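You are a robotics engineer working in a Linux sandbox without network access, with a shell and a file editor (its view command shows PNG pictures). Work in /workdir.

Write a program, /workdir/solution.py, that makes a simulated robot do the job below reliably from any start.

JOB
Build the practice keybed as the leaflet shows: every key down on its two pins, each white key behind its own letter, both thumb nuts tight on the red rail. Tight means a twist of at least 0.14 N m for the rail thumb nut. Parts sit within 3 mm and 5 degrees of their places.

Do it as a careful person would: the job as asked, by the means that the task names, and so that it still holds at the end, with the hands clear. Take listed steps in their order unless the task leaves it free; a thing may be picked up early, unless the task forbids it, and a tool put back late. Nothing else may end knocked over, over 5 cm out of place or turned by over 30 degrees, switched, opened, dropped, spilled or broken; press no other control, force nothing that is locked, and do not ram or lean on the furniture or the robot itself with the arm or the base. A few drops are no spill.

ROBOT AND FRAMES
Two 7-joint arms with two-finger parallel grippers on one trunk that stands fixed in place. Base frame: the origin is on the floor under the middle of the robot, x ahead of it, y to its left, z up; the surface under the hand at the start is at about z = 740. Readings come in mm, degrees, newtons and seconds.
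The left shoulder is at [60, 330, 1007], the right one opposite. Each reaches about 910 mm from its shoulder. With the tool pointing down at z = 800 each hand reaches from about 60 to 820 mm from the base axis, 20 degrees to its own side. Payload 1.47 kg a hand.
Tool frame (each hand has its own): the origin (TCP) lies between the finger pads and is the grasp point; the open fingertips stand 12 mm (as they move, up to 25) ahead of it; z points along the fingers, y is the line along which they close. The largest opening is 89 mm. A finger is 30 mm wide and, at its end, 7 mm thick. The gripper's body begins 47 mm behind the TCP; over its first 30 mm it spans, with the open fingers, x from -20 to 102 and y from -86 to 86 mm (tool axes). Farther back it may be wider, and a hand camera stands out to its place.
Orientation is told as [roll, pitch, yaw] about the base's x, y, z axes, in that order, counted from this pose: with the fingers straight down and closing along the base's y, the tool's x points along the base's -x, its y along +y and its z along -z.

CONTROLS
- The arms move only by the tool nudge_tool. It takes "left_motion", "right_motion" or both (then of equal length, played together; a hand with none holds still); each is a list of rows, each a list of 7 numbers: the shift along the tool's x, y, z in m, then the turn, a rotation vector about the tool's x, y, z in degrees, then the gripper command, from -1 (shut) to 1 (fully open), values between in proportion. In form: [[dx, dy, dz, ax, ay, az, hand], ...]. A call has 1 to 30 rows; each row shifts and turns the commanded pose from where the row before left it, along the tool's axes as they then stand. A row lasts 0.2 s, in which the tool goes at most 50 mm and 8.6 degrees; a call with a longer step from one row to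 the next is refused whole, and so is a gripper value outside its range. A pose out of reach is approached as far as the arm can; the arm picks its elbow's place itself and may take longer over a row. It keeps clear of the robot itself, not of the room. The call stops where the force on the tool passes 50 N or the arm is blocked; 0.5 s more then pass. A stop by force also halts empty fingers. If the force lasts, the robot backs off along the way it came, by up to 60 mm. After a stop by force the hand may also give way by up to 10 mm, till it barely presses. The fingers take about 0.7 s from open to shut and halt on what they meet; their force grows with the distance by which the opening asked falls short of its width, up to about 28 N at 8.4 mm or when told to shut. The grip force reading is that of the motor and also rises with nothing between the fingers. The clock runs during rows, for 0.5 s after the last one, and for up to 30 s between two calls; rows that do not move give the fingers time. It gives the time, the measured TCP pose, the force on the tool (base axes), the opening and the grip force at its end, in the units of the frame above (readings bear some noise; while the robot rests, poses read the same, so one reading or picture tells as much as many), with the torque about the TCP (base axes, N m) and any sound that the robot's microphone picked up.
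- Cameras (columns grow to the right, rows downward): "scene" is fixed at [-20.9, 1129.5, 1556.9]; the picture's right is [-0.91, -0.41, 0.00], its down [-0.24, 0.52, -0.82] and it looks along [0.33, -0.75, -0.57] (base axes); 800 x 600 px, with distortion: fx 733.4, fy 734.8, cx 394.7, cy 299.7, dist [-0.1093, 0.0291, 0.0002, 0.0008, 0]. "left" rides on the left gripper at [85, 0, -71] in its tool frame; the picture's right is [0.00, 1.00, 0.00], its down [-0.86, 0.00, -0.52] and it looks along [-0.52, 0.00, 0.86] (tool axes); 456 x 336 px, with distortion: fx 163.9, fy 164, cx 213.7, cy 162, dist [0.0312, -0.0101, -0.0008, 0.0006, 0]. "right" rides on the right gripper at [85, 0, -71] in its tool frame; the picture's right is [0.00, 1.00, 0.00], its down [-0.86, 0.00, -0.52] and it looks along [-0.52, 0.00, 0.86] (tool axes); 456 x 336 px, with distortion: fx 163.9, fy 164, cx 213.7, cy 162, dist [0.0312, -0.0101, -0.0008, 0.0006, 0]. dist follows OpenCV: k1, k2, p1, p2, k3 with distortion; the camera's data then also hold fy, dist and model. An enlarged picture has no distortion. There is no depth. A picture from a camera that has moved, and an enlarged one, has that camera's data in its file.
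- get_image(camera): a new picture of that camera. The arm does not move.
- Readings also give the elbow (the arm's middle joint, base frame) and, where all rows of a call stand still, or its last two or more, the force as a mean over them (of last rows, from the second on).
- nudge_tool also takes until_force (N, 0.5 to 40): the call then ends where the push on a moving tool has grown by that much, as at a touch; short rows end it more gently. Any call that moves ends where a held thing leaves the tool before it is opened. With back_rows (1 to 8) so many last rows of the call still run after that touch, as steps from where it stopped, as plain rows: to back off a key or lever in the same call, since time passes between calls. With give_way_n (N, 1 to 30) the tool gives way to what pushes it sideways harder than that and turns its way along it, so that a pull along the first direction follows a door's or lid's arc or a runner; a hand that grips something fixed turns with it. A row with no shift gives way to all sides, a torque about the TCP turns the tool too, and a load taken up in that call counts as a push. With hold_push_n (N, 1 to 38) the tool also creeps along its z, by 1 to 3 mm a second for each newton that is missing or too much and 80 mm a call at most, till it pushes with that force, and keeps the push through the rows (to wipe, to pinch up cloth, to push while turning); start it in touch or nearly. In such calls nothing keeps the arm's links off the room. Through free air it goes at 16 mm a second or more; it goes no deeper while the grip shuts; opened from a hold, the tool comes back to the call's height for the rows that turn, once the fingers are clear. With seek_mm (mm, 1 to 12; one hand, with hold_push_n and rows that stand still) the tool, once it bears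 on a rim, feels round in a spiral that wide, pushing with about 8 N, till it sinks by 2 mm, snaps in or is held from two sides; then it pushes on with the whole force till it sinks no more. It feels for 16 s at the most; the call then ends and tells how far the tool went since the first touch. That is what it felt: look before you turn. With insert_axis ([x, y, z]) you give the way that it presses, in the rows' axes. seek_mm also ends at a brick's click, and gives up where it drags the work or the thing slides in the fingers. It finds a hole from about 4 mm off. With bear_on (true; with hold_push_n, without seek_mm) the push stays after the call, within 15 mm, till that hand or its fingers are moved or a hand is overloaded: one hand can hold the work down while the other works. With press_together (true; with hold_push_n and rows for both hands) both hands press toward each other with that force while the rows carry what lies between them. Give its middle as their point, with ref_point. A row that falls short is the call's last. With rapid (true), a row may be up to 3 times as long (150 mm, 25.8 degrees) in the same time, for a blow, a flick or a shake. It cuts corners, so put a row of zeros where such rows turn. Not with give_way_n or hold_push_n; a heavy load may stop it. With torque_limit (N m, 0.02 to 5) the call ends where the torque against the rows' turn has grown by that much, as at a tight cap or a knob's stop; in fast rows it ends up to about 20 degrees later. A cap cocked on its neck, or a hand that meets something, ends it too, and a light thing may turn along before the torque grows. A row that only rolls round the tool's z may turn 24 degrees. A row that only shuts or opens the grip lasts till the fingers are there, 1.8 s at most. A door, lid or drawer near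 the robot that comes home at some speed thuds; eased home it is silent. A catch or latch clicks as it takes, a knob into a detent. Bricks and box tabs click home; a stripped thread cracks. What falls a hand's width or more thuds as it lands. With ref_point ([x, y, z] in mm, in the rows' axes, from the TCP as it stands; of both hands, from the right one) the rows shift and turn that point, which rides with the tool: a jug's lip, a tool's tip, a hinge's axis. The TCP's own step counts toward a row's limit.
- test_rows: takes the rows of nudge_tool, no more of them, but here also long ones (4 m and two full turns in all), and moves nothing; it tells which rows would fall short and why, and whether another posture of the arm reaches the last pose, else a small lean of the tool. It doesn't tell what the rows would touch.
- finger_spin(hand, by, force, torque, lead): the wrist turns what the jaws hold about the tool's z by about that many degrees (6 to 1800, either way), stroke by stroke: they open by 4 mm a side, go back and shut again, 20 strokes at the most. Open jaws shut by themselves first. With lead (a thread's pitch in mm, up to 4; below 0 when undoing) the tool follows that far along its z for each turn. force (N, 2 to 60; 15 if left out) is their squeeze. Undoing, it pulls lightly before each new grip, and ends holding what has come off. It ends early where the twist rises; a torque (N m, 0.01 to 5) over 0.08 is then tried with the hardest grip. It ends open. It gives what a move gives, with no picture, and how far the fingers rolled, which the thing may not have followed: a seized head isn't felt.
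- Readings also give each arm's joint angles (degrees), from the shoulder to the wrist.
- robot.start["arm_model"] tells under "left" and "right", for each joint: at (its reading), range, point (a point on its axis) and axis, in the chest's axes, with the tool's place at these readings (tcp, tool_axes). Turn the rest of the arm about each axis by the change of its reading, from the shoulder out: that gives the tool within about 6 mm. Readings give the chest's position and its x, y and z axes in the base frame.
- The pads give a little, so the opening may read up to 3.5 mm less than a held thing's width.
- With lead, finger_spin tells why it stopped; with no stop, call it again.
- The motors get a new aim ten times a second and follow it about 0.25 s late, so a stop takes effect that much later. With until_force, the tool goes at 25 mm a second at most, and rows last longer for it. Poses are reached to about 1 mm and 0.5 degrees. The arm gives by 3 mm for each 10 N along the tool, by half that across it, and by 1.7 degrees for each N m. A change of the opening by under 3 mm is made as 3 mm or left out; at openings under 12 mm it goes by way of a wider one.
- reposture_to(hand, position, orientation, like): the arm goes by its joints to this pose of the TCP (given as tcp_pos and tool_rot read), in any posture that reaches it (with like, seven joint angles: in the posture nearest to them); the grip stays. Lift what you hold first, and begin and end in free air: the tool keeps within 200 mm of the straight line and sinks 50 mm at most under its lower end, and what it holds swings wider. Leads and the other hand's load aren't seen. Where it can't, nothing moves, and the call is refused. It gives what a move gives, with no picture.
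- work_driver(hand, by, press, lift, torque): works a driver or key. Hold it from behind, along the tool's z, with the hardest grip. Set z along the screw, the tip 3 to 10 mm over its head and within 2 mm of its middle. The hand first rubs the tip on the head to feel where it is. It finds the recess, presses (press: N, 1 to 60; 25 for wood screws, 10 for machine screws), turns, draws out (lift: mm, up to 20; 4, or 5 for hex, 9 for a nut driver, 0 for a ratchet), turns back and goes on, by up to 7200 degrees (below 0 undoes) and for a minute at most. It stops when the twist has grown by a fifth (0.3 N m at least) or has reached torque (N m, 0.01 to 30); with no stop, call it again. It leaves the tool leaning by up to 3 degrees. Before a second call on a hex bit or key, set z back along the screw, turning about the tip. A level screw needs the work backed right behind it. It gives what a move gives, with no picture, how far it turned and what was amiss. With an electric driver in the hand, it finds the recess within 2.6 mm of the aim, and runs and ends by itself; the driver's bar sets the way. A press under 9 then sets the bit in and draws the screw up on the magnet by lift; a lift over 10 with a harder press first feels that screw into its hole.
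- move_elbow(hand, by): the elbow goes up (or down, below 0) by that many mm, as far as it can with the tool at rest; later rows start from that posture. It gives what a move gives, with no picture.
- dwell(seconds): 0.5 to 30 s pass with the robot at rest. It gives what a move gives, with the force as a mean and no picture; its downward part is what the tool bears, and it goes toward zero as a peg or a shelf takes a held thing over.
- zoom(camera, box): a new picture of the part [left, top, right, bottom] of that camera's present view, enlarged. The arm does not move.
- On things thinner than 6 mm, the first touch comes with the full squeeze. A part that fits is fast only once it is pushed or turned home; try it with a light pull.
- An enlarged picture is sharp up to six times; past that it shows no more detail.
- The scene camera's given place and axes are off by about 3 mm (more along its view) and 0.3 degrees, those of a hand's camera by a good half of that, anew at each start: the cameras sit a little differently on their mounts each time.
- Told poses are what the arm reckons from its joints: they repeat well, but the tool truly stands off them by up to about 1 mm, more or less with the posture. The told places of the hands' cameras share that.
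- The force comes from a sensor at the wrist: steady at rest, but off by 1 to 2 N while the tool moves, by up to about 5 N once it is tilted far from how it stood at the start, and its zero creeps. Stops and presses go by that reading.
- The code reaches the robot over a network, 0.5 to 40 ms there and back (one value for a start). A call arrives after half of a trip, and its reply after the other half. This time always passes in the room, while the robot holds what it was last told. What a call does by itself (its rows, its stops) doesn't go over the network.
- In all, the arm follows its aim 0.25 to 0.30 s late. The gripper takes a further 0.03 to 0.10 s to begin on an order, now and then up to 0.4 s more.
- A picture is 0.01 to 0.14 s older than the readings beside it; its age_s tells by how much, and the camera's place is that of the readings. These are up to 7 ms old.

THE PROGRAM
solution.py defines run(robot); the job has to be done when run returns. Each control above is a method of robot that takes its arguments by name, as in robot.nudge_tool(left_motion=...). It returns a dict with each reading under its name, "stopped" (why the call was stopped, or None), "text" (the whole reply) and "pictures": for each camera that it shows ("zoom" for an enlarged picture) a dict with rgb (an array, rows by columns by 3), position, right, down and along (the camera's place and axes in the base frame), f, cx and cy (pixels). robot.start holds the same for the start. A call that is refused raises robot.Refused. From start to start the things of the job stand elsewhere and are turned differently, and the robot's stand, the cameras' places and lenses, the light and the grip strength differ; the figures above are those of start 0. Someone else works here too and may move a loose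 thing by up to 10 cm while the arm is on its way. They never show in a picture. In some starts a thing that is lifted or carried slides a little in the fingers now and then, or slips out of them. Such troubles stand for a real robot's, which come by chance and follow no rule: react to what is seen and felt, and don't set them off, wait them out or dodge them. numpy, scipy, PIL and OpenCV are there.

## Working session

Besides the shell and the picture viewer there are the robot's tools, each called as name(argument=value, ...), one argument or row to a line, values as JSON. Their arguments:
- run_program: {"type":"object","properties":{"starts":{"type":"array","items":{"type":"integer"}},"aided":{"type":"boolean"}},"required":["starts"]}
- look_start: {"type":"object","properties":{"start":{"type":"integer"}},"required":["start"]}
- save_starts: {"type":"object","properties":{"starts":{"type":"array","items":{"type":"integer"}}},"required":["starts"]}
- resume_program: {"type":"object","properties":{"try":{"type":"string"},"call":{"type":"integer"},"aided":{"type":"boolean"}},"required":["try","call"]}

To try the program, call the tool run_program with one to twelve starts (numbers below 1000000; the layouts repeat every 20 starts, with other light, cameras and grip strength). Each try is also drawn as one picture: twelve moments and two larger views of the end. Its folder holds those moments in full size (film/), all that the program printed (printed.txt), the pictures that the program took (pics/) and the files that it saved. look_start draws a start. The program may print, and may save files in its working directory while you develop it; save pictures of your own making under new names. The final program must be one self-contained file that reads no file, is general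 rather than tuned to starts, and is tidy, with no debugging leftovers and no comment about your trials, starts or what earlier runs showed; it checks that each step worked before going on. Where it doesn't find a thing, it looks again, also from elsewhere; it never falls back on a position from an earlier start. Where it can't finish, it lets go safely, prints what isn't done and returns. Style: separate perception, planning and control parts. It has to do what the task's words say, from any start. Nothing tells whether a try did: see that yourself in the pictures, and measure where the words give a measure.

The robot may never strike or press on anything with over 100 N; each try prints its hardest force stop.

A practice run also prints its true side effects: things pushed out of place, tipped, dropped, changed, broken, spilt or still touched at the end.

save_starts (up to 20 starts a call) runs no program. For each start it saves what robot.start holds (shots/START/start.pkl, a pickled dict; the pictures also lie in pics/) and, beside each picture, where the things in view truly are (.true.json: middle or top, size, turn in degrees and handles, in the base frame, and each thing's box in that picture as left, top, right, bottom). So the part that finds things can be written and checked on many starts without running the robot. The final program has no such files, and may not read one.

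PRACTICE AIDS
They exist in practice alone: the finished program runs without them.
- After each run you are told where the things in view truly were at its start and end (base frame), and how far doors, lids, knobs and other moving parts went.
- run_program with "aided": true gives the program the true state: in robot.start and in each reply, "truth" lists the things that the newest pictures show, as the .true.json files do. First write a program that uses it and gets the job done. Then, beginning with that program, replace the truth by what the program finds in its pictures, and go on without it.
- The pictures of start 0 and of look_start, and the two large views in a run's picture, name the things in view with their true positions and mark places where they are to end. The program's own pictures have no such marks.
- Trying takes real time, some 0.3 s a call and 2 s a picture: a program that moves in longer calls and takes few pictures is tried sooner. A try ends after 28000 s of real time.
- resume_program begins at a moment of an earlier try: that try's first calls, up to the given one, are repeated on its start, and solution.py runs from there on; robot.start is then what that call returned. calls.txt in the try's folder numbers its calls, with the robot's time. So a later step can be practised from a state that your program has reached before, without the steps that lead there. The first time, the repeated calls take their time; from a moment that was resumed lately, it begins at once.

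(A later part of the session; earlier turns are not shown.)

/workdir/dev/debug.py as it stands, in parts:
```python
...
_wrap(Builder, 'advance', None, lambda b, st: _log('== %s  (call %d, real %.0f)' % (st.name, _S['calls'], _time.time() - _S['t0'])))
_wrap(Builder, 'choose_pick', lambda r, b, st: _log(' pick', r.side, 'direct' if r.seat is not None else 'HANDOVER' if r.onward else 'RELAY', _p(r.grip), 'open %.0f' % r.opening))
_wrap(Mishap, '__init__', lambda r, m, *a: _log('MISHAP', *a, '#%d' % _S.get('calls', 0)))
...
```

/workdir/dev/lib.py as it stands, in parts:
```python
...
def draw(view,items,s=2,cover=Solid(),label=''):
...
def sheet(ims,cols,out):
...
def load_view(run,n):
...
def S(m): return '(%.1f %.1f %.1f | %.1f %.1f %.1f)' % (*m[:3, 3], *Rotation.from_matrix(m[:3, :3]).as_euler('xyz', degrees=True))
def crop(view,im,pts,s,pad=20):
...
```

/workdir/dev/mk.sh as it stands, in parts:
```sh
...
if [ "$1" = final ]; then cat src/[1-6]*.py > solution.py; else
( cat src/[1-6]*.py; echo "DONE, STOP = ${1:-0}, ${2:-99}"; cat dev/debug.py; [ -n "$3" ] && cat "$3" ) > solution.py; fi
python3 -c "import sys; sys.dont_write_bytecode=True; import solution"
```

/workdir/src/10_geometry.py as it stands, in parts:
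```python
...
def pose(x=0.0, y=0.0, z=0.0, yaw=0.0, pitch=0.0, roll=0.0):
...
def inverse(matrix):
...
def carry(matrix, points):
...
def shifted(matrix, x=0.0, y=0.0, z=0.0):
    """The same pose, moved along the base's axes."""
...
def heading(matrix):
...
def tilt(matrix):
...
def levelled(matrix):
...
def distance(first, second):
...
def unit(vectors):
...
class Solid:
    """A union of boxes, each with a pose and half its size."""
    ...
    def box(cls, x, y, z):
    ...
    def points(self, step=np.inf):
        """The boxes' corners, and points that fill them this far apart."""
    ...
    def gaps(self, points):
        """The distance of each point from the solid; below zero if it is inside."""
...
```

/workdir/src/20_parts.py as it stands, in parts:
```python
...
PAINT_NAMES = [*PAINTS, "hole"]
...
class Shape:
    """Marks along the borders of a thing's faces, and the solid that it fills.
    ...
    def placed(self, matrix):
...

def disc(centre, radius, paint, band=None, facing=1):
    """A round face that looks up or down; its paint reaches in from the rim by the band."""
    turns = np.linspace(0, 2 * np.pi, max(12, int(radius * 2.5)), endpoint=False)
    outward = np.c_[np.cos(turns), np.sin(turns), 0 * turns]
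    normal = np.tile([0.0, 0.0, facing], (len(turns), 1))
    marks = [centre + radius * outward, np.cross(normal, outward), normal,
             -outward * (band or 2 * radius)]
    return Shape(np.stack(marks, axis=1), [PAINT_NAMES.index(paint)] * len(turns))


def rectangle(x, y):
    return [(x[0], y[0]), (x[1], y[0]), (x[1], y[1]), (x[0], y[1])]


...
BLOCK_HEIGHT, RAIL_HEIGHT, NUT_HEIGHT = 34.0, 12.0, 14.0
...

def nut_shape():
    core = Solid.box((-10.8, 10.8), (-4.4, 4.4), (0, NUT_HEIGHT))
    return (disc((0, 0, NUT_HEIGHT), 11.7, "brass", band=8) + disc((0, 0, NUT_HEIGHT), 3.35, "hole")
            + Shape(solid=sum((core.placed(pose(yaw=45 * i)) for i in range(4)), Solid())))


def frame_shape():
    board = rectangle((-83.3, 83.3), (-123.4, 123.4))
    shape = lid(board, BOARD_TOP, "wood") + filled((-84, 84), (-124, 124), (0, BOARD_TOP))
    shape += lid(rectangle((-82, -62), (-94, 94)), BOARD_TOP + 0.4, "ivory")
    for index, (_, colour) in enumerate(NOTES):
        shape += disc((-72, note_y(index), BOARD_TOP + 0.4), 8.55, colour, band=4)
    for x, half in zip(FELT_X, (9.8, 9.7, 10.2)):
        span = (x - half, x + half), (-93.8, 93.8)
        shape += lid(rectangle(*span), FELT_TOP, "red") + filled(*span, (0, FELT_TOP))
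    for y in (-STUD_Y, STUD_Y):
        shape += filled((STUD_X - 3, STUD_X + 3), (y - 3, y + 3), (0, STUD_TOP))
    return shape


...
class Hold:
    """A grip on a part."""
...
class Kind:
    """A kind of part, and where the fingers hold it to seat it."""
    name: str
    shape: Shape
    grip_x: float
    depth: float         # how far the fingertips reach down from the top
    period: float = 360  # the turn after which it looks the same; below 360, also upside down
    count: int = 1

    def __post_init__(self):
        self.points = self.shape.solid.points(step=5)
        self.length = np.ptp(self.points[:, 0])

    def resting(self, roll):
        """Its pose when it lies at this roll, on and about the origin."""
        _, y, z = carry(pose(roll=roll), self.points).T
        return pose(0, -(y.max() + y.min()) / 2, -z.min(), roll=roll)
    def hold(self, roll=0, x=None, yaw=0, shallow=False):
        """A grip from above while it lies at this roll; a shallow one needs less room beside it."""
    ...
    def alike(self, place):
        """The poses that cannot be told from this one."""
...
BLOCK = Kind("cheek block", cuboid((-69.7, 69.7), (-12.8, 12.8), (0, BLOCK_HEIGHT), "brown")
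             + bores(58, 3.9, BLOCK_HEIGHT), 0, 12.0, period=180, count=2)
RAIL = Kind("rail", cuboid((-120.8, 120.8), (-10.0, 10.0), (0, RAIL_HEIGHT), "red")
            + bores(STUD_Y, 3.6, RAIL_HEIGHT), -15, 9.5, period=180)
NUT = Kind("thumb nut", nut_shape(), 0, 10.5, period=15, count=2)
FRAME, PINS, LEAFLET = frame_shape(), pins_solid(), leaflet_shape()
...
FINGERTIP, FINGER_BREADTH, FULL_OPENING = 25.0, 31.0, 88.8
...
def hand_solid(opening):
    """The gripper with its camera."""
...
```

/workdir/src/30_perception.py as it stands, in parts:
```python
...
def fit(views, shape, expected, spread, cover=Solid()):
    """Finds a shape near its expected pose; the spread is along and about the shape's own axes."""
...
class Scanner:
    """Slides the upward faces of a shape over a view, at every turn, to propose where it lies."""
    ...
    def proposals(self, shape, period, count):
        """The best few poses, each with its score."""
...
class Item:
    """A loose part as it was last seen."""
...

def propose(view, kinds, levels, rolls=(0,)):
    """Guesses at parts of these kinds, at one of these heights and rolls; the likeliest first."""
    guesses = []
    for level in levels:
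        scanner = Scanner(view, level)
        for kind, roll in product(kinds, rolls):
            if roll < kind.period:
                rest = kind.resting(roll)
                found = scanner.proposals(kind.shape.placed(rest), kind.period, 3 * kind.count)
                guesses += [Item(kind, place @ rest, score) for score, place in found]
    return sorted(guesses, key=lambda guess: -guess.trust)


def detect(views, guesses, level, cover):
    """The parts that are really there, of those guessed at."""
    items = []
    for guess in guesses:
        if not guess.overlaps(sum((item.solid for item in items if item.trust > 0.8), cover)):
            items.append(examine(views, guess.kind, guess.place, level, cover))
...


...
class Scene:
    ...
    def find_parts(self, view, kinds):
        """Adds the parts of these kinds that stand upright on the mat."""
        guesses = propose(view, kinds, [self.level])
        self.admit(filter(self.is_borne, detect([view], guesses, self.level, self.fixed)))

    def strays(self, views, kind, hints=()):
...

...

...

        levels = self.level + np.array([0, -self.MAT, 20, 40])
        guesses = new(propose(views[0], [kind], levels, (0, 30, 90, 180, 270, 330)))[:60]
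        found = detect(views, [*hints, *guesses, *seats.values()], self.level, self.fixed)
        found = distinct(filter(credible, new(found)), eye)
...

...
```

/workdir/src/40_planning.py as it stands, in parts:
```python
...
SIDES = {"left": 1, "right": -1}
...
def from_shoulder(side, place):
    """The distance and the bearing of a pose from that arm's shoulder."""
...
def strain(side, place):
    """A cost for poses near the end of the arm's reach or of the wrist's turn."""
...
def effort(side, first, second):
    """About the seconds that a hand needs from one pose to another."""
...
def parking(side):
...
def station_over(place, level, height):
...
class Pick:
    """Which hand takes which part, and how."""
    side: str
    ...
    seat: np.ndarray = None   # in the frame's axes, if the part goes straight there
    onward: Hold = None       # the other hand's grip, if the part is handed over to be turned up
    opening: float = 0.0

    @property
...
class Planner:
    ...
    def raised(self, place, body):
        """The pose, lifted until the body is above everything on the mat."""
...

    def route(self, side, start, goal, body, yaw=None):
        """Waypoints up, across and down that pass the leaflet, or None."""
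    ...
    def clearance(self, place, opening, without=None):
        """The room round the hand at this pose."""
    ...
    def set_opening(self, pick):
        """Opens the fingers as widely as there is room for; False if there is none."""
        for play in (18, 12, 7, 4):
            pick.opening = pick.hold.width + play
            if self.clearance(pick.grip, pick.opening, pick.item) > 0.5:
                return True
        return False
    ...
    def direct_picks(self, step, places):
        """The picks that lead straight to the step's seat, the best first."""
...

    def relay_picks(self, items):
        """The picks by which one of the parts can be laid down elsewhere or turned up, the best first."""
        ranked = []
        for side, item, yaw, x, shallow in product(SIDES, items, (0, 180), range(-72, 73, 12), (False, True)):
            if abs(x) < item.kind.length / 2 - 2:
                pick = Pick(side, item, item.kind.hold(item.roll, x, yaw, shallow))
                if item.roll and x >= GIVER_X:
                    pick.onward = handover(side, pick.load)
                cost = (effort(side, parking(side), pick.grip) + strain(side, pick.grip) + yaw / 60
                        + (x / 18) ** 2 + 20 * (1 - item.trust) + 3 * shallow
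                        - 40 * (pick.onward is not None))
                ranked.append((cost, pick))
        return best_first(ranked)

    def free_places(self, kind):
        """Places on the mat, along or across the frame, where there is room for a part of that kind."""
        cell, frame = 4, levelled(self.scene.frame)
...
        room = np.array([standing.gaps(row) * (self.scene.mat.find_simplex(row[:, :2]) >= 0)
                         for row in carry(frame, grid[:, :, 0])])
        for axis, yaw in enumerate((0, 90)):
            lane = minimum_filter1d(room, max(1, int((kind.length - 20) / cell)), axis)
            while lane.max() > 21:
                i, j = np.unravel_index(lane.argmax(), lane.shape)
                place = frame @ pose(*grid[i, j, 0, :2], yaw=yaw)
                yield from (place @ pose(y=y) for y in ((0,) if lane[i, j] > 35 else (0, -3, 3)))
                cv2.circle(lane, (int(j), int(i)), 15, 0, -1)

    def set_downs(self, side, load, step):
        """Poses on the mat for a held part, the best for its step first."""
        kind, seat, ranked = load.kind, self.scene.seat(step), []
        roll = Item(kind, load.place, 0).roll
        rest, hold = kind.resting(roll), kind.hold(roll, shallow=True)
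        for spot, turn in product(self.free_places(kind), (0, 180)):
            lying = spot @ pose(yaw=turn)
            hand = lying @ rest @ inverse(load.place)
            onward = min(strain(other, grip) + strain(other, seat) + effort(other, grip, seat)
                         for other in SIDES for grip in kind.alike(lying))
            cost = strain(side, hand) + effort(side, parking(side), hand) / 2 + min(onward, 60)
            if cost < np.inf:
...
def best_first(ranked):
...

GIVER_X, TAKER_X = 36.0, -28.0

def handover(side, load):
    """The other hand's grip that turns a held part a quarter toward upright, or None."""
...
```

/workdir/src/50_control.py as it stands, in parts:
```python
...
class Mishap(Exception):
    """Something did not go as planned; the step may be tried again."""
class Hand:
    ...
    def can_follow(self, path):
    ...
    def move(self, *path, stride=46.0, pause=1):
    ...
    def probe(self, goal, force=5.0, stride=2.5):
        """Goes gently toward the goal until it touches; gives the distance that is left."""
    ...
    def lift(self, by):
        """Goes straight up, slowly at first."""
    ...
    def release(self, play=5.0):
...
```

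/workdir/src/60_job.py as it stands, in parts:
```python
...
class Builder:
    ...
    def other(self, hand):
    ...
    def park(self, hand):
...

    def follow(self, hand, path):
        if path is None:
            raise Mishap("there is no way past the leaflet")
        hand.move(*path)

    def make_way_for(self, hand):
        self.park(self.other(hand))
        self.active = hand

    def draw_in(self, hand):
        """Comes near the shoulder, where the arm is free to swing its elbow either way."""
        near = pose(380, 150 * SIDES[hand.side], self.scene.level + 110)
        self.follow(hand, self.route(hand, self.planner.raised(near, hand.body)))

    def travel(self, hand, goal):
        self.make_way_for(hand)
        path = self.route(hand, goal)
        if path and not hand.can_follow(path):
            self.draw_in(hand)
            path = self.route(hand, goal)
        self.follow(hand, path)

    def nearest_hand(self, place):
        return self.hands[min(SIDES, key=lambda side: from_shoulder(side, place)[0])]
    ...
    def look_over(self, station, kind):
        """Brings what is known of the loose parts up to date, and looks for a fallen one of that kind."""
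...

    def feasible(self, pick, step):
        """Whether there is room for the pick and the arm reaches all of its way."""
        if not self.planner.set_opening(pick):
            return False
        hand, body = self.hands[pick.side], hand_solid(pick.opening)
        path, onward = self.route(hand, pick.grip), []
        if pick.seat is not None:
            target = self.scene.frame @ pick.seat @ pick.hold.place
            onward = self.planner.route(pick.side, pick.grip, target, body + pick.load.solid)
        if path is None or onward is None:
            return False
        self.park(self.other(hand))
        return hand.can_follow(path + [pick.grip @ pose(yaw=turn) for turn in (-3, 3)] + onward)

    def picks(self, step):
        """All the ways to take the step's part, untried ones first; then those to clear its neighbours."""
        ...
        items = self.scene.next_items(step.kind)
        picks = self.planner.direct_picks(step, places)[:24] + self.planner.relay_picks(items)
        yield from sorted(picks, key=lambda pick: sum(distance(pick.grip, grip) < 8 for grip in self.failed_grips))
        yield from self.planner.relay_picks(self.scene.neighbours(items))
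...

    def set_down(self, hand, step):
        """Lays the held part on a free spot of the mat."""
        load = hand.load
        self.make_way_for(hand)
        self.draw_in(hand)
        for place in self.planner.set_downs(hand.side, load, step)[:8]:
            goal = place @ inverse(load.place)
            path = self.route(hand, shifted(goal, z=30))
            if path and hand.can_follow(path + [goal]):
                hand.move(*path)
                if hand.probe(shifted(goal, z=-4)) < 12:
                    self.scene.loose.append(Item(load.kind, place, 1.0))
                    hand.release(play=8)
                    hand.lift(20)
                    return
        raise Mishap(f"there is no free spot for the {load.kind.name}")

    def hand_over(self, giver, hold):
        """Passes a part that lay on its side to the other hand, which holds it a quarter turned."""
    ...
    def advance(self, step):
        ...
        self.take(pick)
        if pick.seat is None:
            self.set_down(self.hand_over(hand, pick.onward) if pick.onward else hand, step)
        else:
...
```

```bash
cd /workdir && python3 - <<'E'
def sub(p, old, new):
    s=open(p).read(); assert s.count(old)==1, (p, old, s.count(old)); open(p,'w').write(s.replace(old,new))
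K,P,L,J='src/20_parts.py','src/30_perception.py','src/40_planning.py','src/60_job.py'
sub(P,"detect([view], guesses, self.level, self.fixed)))","detect([view], guesses, self.level, self.fixed + self.leaflet)))")
sub(P,"*seats.values()], self.level, self.fixed)","*seats.values()], self.level, self.fixed + self.leaflet)")
s=open(J).read()
a=s.index('    def follow('); b=s.index('    def nearest_hand')
s=s[:a]+'''    def follow(self, hand, path):
        if path is None:
            raise Mishap(f"the {hand.side} hand finds no way there")
        hand.move(*path)

    def way(self, hand, goal, onward=()):
        """Gives the hand the floor; a route to the goal that its arm can follow, and on, or None."""
        self.park(self.other(hand))
        self.active = hand
        path = self.route(hand, goal)
        if path is None or hand.can_follow([*path, *onward]):
            return path
        self.follow(hand, self.route(hand, self.planner.drawn_in(hand.side, hand.body)))
        path = self.route(hand, goal)
        return path if path and hand.can_follow([*path, *onward]) else None

    def travel(self, hand, goal):
        self.follow(hand, self.way(hand, goal))

'''+s[b:]
a=s.index('    def feasible('); b=s.index('    def picks(')
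s=s[:a]+'''    def feasible(self, pick, step):
        """Whether there is room for the pick and the arm reaches all of its way."""
        if not self.planner.set_opening(pick):
            return False
        onward = []
        if pick.seat is not None:
            target = self.scene.frame @ pick.seat @ pick.hold.place
            onward = self.planner.route(pick.side, pick.grip, target, hand_solid(pick.opening) + pick.load.solid)
        turns = [pick.grip @ pose(yaw=turn) for turn in (-3, 3)]
        return onward is not None and self.way(self.hands[pick.side], pick.grip, turns + onward) is not None

'''+s[b:]
a=s.index('    def set_down('); b=s.index('    def hand_over(')
s=s[:a]+'''    def set_down(self, hand, step):
        """Lays the held part on a free spot of the mat."""
        load, leeway = hand.load, 12
        for place in self.planner.set_downs(hand.side, load, step)[:8]:
            goal = place @ inverse(load.place)
            path = self.way(hand, shifted(goal, z=30), [goal])
            if path:
                hand.move(*path)
                if hand.probe(shifted(goal, z=-4)) < leeway:
                    self.scene.loose.append(Item(load.kind, place, 1.0))
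                    hand.release(play=8)
                    hand.lift(20)
                    return
                # An early touch on several spots means that the part hangs lower than was thought.
                leeway += 8
        raise Mishap(f"there is no free spot for the {load.kind.name}")

'''+s[b:]
open(J,'w').write(s)
sub(L,'''    def route(self, side, start''','''    def drawn_in(self, side, body):
        """A pose over the mat and near the shoulder, where the arm can swing its elbow either way."""
        return self.raised(pose(380, 150 * SIDES[side], self.scene.level + 110), body)

    def route(self, side, start''')
E
dev/mk.sh 0 16 dev/x_slip.py; cat dev/x_nut.py dev/x_nut2.py | head -30; grep -n "nut" runs/014_start5/log.txt | head; awk '/== left thumb/{f=1} f' runs/014_start5/log.txt | grep -v "frame True" | cut -c1-200 | head -40
```

```text
def _screw(self, hand, step, seat):
    goal = self.planner.hover(step, seat) @ inverse(hand.load.place)
    self.travel(hand, self.planner.raised(goal, hand.body))
    self.line_up(hand, step, seat)
    inside = hand.load.place
    hand.probe(shifted(hand.place, z=-(HOVER_GAP + step.lead)), force=3, stride=1.5)
    _log('nut at', _p(inverse(self.scene.frame @ seat) @ hand.place @ inside))
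    for i in range(3):
        r = hand.spin(by=720, lead=1.0, torque=0.22, force=15)
        _log('SPIN', r['stopped'], _p(inverse(self.scene.frame @ seat) @ hand.place @ inside), hand.opening, hand.joints)
        _log(r['text'])
        hand.view(*SEAT_VIEW)
    raise robot_stop()
class robot_stop(Exception): pass
Builder.screw_on = _screw
Builder.ATTEMPTS = 2
def run(robot):
    _S['t0'] = _time.time(); spy = _Spy(robot)
    hand = Hand(spy, 'left')
    for by, tq in ((1800, 0.2), (90, 0.2), (90, 0.25)):
        r = hand.spin(by=by, lead=1.0, torque=tq, force=15)
        _log({k: v for k, v in r.items() if k not in ('text', 'truth', 'pictures') and not k.startswith(('right', 'chest'))})
        _log([l for l in r['text'].split('\n') if not l.startswith(('right', 'chest', 'truth'))])
    hand.view(*SEAT_VIEW)
    hand.back_off(40)
5:   9.5  v4 parts False  missing ['low C key', 'D key', 'B key', 'high C key', 'sharp', 'cheek block', 'thumb nut']
6:  20.4  v5 parts False cheek block 0.56 (635.1 538.4 754.6 | 11.8 -1.5 -9.3) missing ['D key', 'high C key', 'sharp', 'cheek block', 'thumb nut']
280: 631.3 == left thumb nut  (call 487, real 1199)
295: 811.8 == right thumb nut  (call 510, real 1730)
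 631.3 == left thumb nut  (call 487, real 1199)
 631.3  pick left direct (514.4 -162.3 780.6 | 0.0 -0.0 6.0) open 40
 636.1  v96 item True 0.99 (513.7 -162.4 751.4 | 0.0 0.0 6.0) from (514.4 -162.3 751.6 | 0.0 -0.0 6.0)
 639.4  probe left 0.0 (513.6 -162.5 780.0 | -0.3 0.1 6.0) [0.0, 0.3, -0.1] #492
 640.3  grasp 23.1 of 21.6 [0.1, 0.0, 0.2] #493
 645.3  v97 held 0.87 (556.7 231.3 835.3 | 0.1 0.2 -1.8) diff (0.4 0.7 0.1 | -0.0 0.0 0.0)
 647.4  v98 held 0.90 (558.9 231.3 829.9 | -0.1 -0.2 -2.3) diff (0.1 -0.1 -0.1 | 0.0 0.0 -0.0)
 651.0  probe left 2.6 (557.4 230.6 849.2 | -0.1 -0.2 -2.4) [0.1, 0.1, 0.5] #502
 719.2   #503 finger_spin ['fingers rolled: 1060.0', 'strokes: 7']
 788.6   #505 finger_spin ['fingers rolled: 1090.0', 'strokes: 7']
 810.3   #507 finger_spin ['fingers rolled: 32.0', 'strokes: 3', 'stopped: the twist at the wrist rose to the torque asked for']
 811.8  v99 seated 0.91 (-0.3 -0.3 -0.1 | 0.0 -0.0 0.0) d0.4
 811.8 == right thumb nut  (call 510, real 1730)
 817.1  pick right direct (578.4 -164.6 780.6 | 0.0 -0.0 6.0) open 40
 820.6  v100 item True 0.99 (577.2 -165.1 752.0 | 0.0 -0.0 6.0) from (578.5 -164.6 751.6 | 0.0 -0.0 6.0)
 823.9  probe left 0.0 (577.5 -165.5 780.4 | 0.0 0.0 6.0) [0.0, 0.1, 0.0] #516
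 824.8  grasp 22.4 of 21.6 [0.0, -0.3, 0.1] #517
 828.8  v101 held 0.75 (549.1 14.9 837.9 | -0.1 -0.1 -1.9) diff (-1.0 -0.1 -0.5 | 0.0 0.0 0.0)
 830.7  v102 held 0.85 (551.6 13.5 829.6 | 0.1 0.3 -1.9) diff (0.1 0.1 -0.0 | -0.0 0.0 -0.0)
 834.4  probe left 0.0 (552.0 14.1 849.5 | -0.1 -0.2 -1.9) [0.3, -0.5, 2.1] #526
 895.7   #527 finger_spin ['fingers rolled: 1170.0', 'strokes: 7']
 973.8   #529 finger_spin ['fingers rolled: 1024.0', 'strokes: 8', 'stopped: the twist at the wrist rose to the torque asked for']
 975.4  v103 seated 0.99 (0.4 0.2 -0.1 | -0.0 0.0 0.0) d0.5
 980.9 end, real 2137 {'nudge_tool': (303, 898), 'zoom': (197, 232), 'test_rows': (28, 33), 'finger_spin': (5, 843)}
```

```bash
cd /workdir && python3 - <<'E'
def sub(p, old, new):
    s=open(p).read(); assert s.count(old)==1, (p, old, s.count(old)); open(p,'w').write(s.replace(old,new))
K,P,L,J='src/20_parts.py','src/30_perception.py','src/40_planning.py','src/60_job.py'
s=open(K).read()
a=s.index('def disc('); b=s.index('def rectangle')
s=s[:a]+'''def spokes(radius):
    turns = np.linspace(0, 2 * np.pi, max(12, int(radius * 2.5)), endpoint=False)
    return np.c_[np.cos(turns), np.sin(turns), 0 * turns]


def disc(centre, radius, paint, band=None, facing=1):
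    """A round face that looks up or down; its paint reaches in from the rim by the band."""
    outward = spokes(radius)
    normal = np.tile([0.0, 0.0, facing], (len(outward), 1))
    marks = [centre + radius * outward, np.cross(normal, outward), normal,
             -outward * (band or 2 * radius)]
    return Shape(np.stack(marks, axis=1), [PAINT_NAMES.index(paint)] * len(outward))


def hoop(radius, border, other, paint):
    """One border of a round wall that reaches from that height to the other."""
    outward = spokes(radius)
    across = np.tile([0.0, 0.0, other - border], (len(outward), 1))
    marks = [radius * outward + (0, 0, border), np.cross(unit(across), outward), outward, across]
    return Shape(np.stack(marks, axis=1), [PAINT_NAMES.index(paint)] * len(outward))


def cylinder(radius, z):
    plank = Solid.box(np.array([-0.92, 0.92]) * radius, np.array([-0.38, 0.38]) * radius, z)
    return Shape(solid=sum((plank.placed(pose(yaw=45 * i)) for i in range(4)), Solid()))


'''+s[b:]
a=s.index('def nut_shape('); b=s.index('def frame_shape')
s=s[:a]+'''def nut_shape():
    """A knurled wheel on a short boss."""
    wheel, boss, under, top = 11.7, 7.5, 4.5, NUT_HEIGHT
    return (disc((0, 0, top), wheel, "brass", band=8) + disc((0, 0, top), 3.35, "hole")
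            + disc((0, 0, under), wheel, "brass", band=4, facing=-1)
            + disc((0, 0, 0), boss, "brass", band=4, facing=-1) + disc((0, 0, 0), 3.35, "hole", facing=-1)
            + hoop(wheel, top, under, "brass") + hoop(wheel, under, top, "brass")
            + hoop(boss, 0, under, "brass") + cylinder(wheel, (under, top)) + cylinder(boss, (0, under)))


'''+s[b:]
s=s.replace('''    period: float = 360  # the turn after which it looks the same; below 360, also upside down
    count: int = 1
''','''    period: float = 360  # the turn about its upright after which it looks the same
    count: int = 1
    rolls: tuple = (0, 30, 90, 180, 270, 330)    # the ways in which it may come to lie
''')
s=s.replace("0, 12.0, period=180, count=2)","0, 12.0, period=180, count=2, rolls=(0, 30, 90))")
s=s.replace("-15, 9.5, period=180)","-15, 9.5, period=180, rolls=(0, 30, 90))")
s=s.replace("period=15, count=2)","period=15, count=2, rolls=(0, 47, 90, 180))")
open(K,'w').write(s)
s=open(P).read()
a=s.index('def propose('); b=s.index('def detect(')
s=s[:a]+'''def propose(view, kinds, levels, fallen=False):
    """Guesses at parts of these kinds at one of these heights; the likeliest first."""
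    guesses = []
    for level in levels:
        scanner = Scanner(view, level)
        for kind in kinds:
            for roll in kind.rolls if fallen else (0,):
                rest, period = kind.resting(roll), 360 if roll % 180 else kind.period
                found = scanner.proposals(kind.shape.placed(rest), period, 3 * kind.count)
                guesses += [Item(kind, place @ rest, score) for score, place in found]
    return sorted(guesses, key=lambda guess: -guess.trust)


'''+s[b:]
s=s.replace("levels, (0, 30, 90, 180, 270, 330)))[:60]","levels, fallen=True))[:60]")
open(P,'w').write(s)

sub(L,'''    onward: Hold = None       # the other hand's grip, if the part is handed over to be turned up
''','''    onward: Hold = None       # the other hand's grip, if the part is handed over to be turned up
    lean: float = 0.0         # of the hand when it lets go, if the part is tipped over to be turned up
''')
s=open(L).read()
a=s.index('    def relay_picks('); b=s.index('    def set_downs')
s=s[:a]+'''    def relay_picks(self, items):
        """The picks by which one of the parts can be laid down elsewhere or turned up, the best first."""
        ranked = []
        for side, item, x, shallow in product(SIDES, items, range(-72, 73, 8), (False, True)):
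            kind = item.kind
            if abs(x) > kind.length / 2 - 2:
                continue
            holds = [kind.hold(item.roll, x, yaw, shallow) for yaw in (0, 180)]
            if kind is NUT and item.roll % 180 == 0:
                holds = [Hold(turn @ holds[0].place, holds[0].width) for turn in kind.alike(pose())]
            for hold in holds:
                pick = Pick(side, item, hold)
                if item.roll and x >= GIVER_X:
                    pick.onward = handover(side, pick.load)
                cost = (effort(side, parking(side), pick.grip) + strain(side, pick.grip)
                        + abs(heading(hold.place)) / 60 + (x / 18) ** 2 + 20 * (1 - item.trust)
                        + 3 * shallow - 40 * (pick.onward is not None))
                ranked.append((cost, pick))
        return best_first(ranked)

    def tipping_picks(self, items):
        """The picks that take a fallen nut by its rim, at the corner of the fingertips that will dip."""
        ranked = []
        for side, item in product(SIDES, items):
            fallen, axis = tilt(item.place), item.place[:3, 2]
            if item.kind is not NUT or fallen < 30:
                continue
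            x, y, z = carry(item.place, (0, 0, NUT_HEIGHT - 4.75))
            tips = max(z - 5, carry(item.place, NUT.points)[:, 2].min() + 2)
            for yaw in range(0, 360, 30) if fallen > 150 else [np.degrees(np.arctan2(-axis[1], -axis[0]))]:
                grip = pose(x, y, tips + FINGERTIP, yaw=yaw) @ pose(x=-7)
                pick = Pick(side, item, Hold(inverse(item.place) @ grip, NUT.length), lean=min(fallen, 72))
                ranked.append((effort(side, parking(side), grip) + strain(side, grip), pick))
        return best_first(ranked)

    def free_places(self, length):
        """Places on the mat, along or across the frame, where there is room for something that long."""
        cell, frame = 4, levelled(self.scene.frame)
        standing = self.scene.standing() + self.scene.leaflet
        grid = np.stack(np.meshgrid(range(-200, 160, cell), range(-440, 440, cell), 8, indexing="ij"), -1)
        room = np.array([standing.gaps(row) * (self.scene.mat.find_simplex(row[:, :2]) >= 0)
                         for row in carry(frame, grid[:, :, 0])])
        for axis, yaw in enumerate((0, 90)):
            lane = minimum_filter1d(room, max(1, int((length - 20) / cell)), axis)
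            while lane.max() > 21:
                i, j = np.unravel_index(lane.argmax(), lane.shape)
                place = frame @ pose(*grid[i, j, 0, :2], yaw=yaw)
                yield from (place @ pose(y=y) for y in ((0,) if lane[i, j] > 35 else (0, -3, 3)))
                cv2.circle(lane, (int(j), int(i)), 15, 0, -1)

    def tippings(self, side, load, lean):
        """Poses just over the mat, and well inside it, for a leaning hand; the best first."""
        body, ranked = hand_solid(load.width) + load.solid, []
        low = pose(x=-50, z=3 - carry(pose(pitch=lean), body.points())[:, 2].min(), pitch=lean)
        for spot, turn in product(self.free_places(200), (0, 180)):
            hand = spot @ pose(yaw=turn) @ low
            wrist = hand @ pose(z=230)
            if strain(side, hand) < np.inf and self.clearance(hand, load.width + 20) > 10:
                ranked.append((abs(from_shoulder(side, wrist)[0] - 380) / 3
                               + distance(hand, self.scene.frame @ pose(y=-250 * -SIDES[side])), hand))
        return best_first(ranked)

'''+s[b:]
s=s.replace("y=-250 * -SIDES[side]","y=230 * SIDES[side]")
s=s.replace("product(self.free_places(kind), (0, 180))","product(self.free_places(kind.length), (0, 180))")
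s=s.replace("GIVER_X, TAKER_X = 36.0, -28.0","GIVER_X, TAKER_X = 32.0, -28.0")
s=s.replace('''        for play in (18, 12, 7, 4):
            pick.opening = pick.hold.width + play
            if self.clearance(pick.grip, pick.opening, pick.item) > 0.5:
''','''        ground = carry(pick.item.place, pick.item.kind.points)[:, 2].min()
        for play in (18, 12, 7, 4):
            pick.opening = pick.hold.width + play
            lowest = carry(pick.grip, hand_solid(pick.opening).points())[:, 2].min()
            if lowest > ground and self.clearance(pick.grip, pick.opening, pick.item) > 0.5:
''')
open(L,'w').write(s)
sub(J,'''        picks = self.planner.direct_picks(step, places)[:24] + self.planner.relay_picks(items)
''','''        picks = (self.planner.direct_picks(step, places)[:24] + self.planner.tipping_picks(items)
                 + self.planner.relay_picks(items))
''')
sub(J,'''    def hand_over(self''','''    def tip_over(self, hand, lean):
        """Leans the hand until the nut in it is past its balance, and lets it settle on the mat."""
        kind = hand.load.kind
        for goal in self.planner.tippings(hand.side, hand.load, lean)[:12]:
            path = self.way(hand, shifted(goal, z=20), [goal])
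            if path:
                hand.move(*path)
                hand.probe(goal)
                hand.release(play=12)
                hand.lift(40)
                return self.look_over(station_over(goal, self.scene.level, 180), kind)
        raise Mishap(f"there is no room to turn the {kind.name} up")

    def hand_over(self''')
sub(J,'''        if pick.seat is None:
            self.set_down(''','''        if pick.lean:
            self.tip_over(hand, pick.lean)
        elif pick.seat is None:
            self.set_down(''')
sub('dev/debug.py',"'HANDOVER' if r.onward else 'RELAY'","'HANDOVER' if r.onward else 'TIP%d' % r.lean if r.lean else 'RELAY'")
E
cat > /tmp/n1.py <<'E'
exec(open('/workdir/dev/lib.py').read())
R='014_start5'
for n,pl in ((96,'(513.7 -162.4 751.4 | 0.0 0.0 6.0)'),(100,'(577.2 -165.1 752.0 | 0.0 -0.0 6.0)'),(97,'(556.7 231.3 835.3 | 0.1 0.2 -1.8)'),(98,'(558.9 231.3 829.9 | -0.1 -0.2 -2.3)'),(101,'(549.1 14.9 837.9 | -0.1 -0.1 -1.9)'),(102,'(551.6 13.5 829.6 | 0.1 0.3 -1.9)'),(6,'(577.2 -165.1 752.0 | 0.0 -0.0 6.0)'),(6,'(513.7 -162.4 751.4 | 0.0 0.0 6.0)')):
    v=load_view(R,n); p=P(pl); f=fit([v],NUT.shape,p,(1,1,.5,.2,.2,1)); u=fit([v],NUT.shape.placed(NUT.resting(180)),p,(2,2,.5,.2,.2,1))
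    print(n,'%.2f'%f.quality,S(f.place),'upside down %.2f'%u.quality)
    ims=globals().setdefault('ims',[]); ims.append(crop(v,draw(v,[(NUT.shape,f.place,'')],s=4),carry(p,NUT.points),4,8))
sheet(ims,8,'/tmp/x.png')
E
python3 /tmp/n1.py; tail -2 runs/017_start12/calls.txt
```

```text
96 0.97 (513.6 -162.4 751.4 | 0.0 0.0 6.0) upside down 0.56
100 0.97 (577.2 -165.1 752.0 | 0.0 -0.0 6.0) upside down 0.56
97 0.92 (556.7 231.3 835.2 | 0.1 0.2 -1.8) upside down 0.52
98 0.90 (558.9 231.3 829.8 | -0.1 -0.2 -2.3) upside down 0.47
101 0.88 (549.0 14.8 837.8 | -0.1 -0.1 -1.9) upside down 0.46
102 0.87 (551.6 13.5 829.6 | 0.1 0.3 -1.9) upside down 0.44
6 0.97 (577.9 -164.7 752.1 | -0.0 0.0 6.0) upside down 0.81
6 0.97 (514.3 -162.4 751.5 | -0.0 0.0 6.0) upside down 0.68
417 482.0 s zoom
418 485.6 s nudge_tool
```

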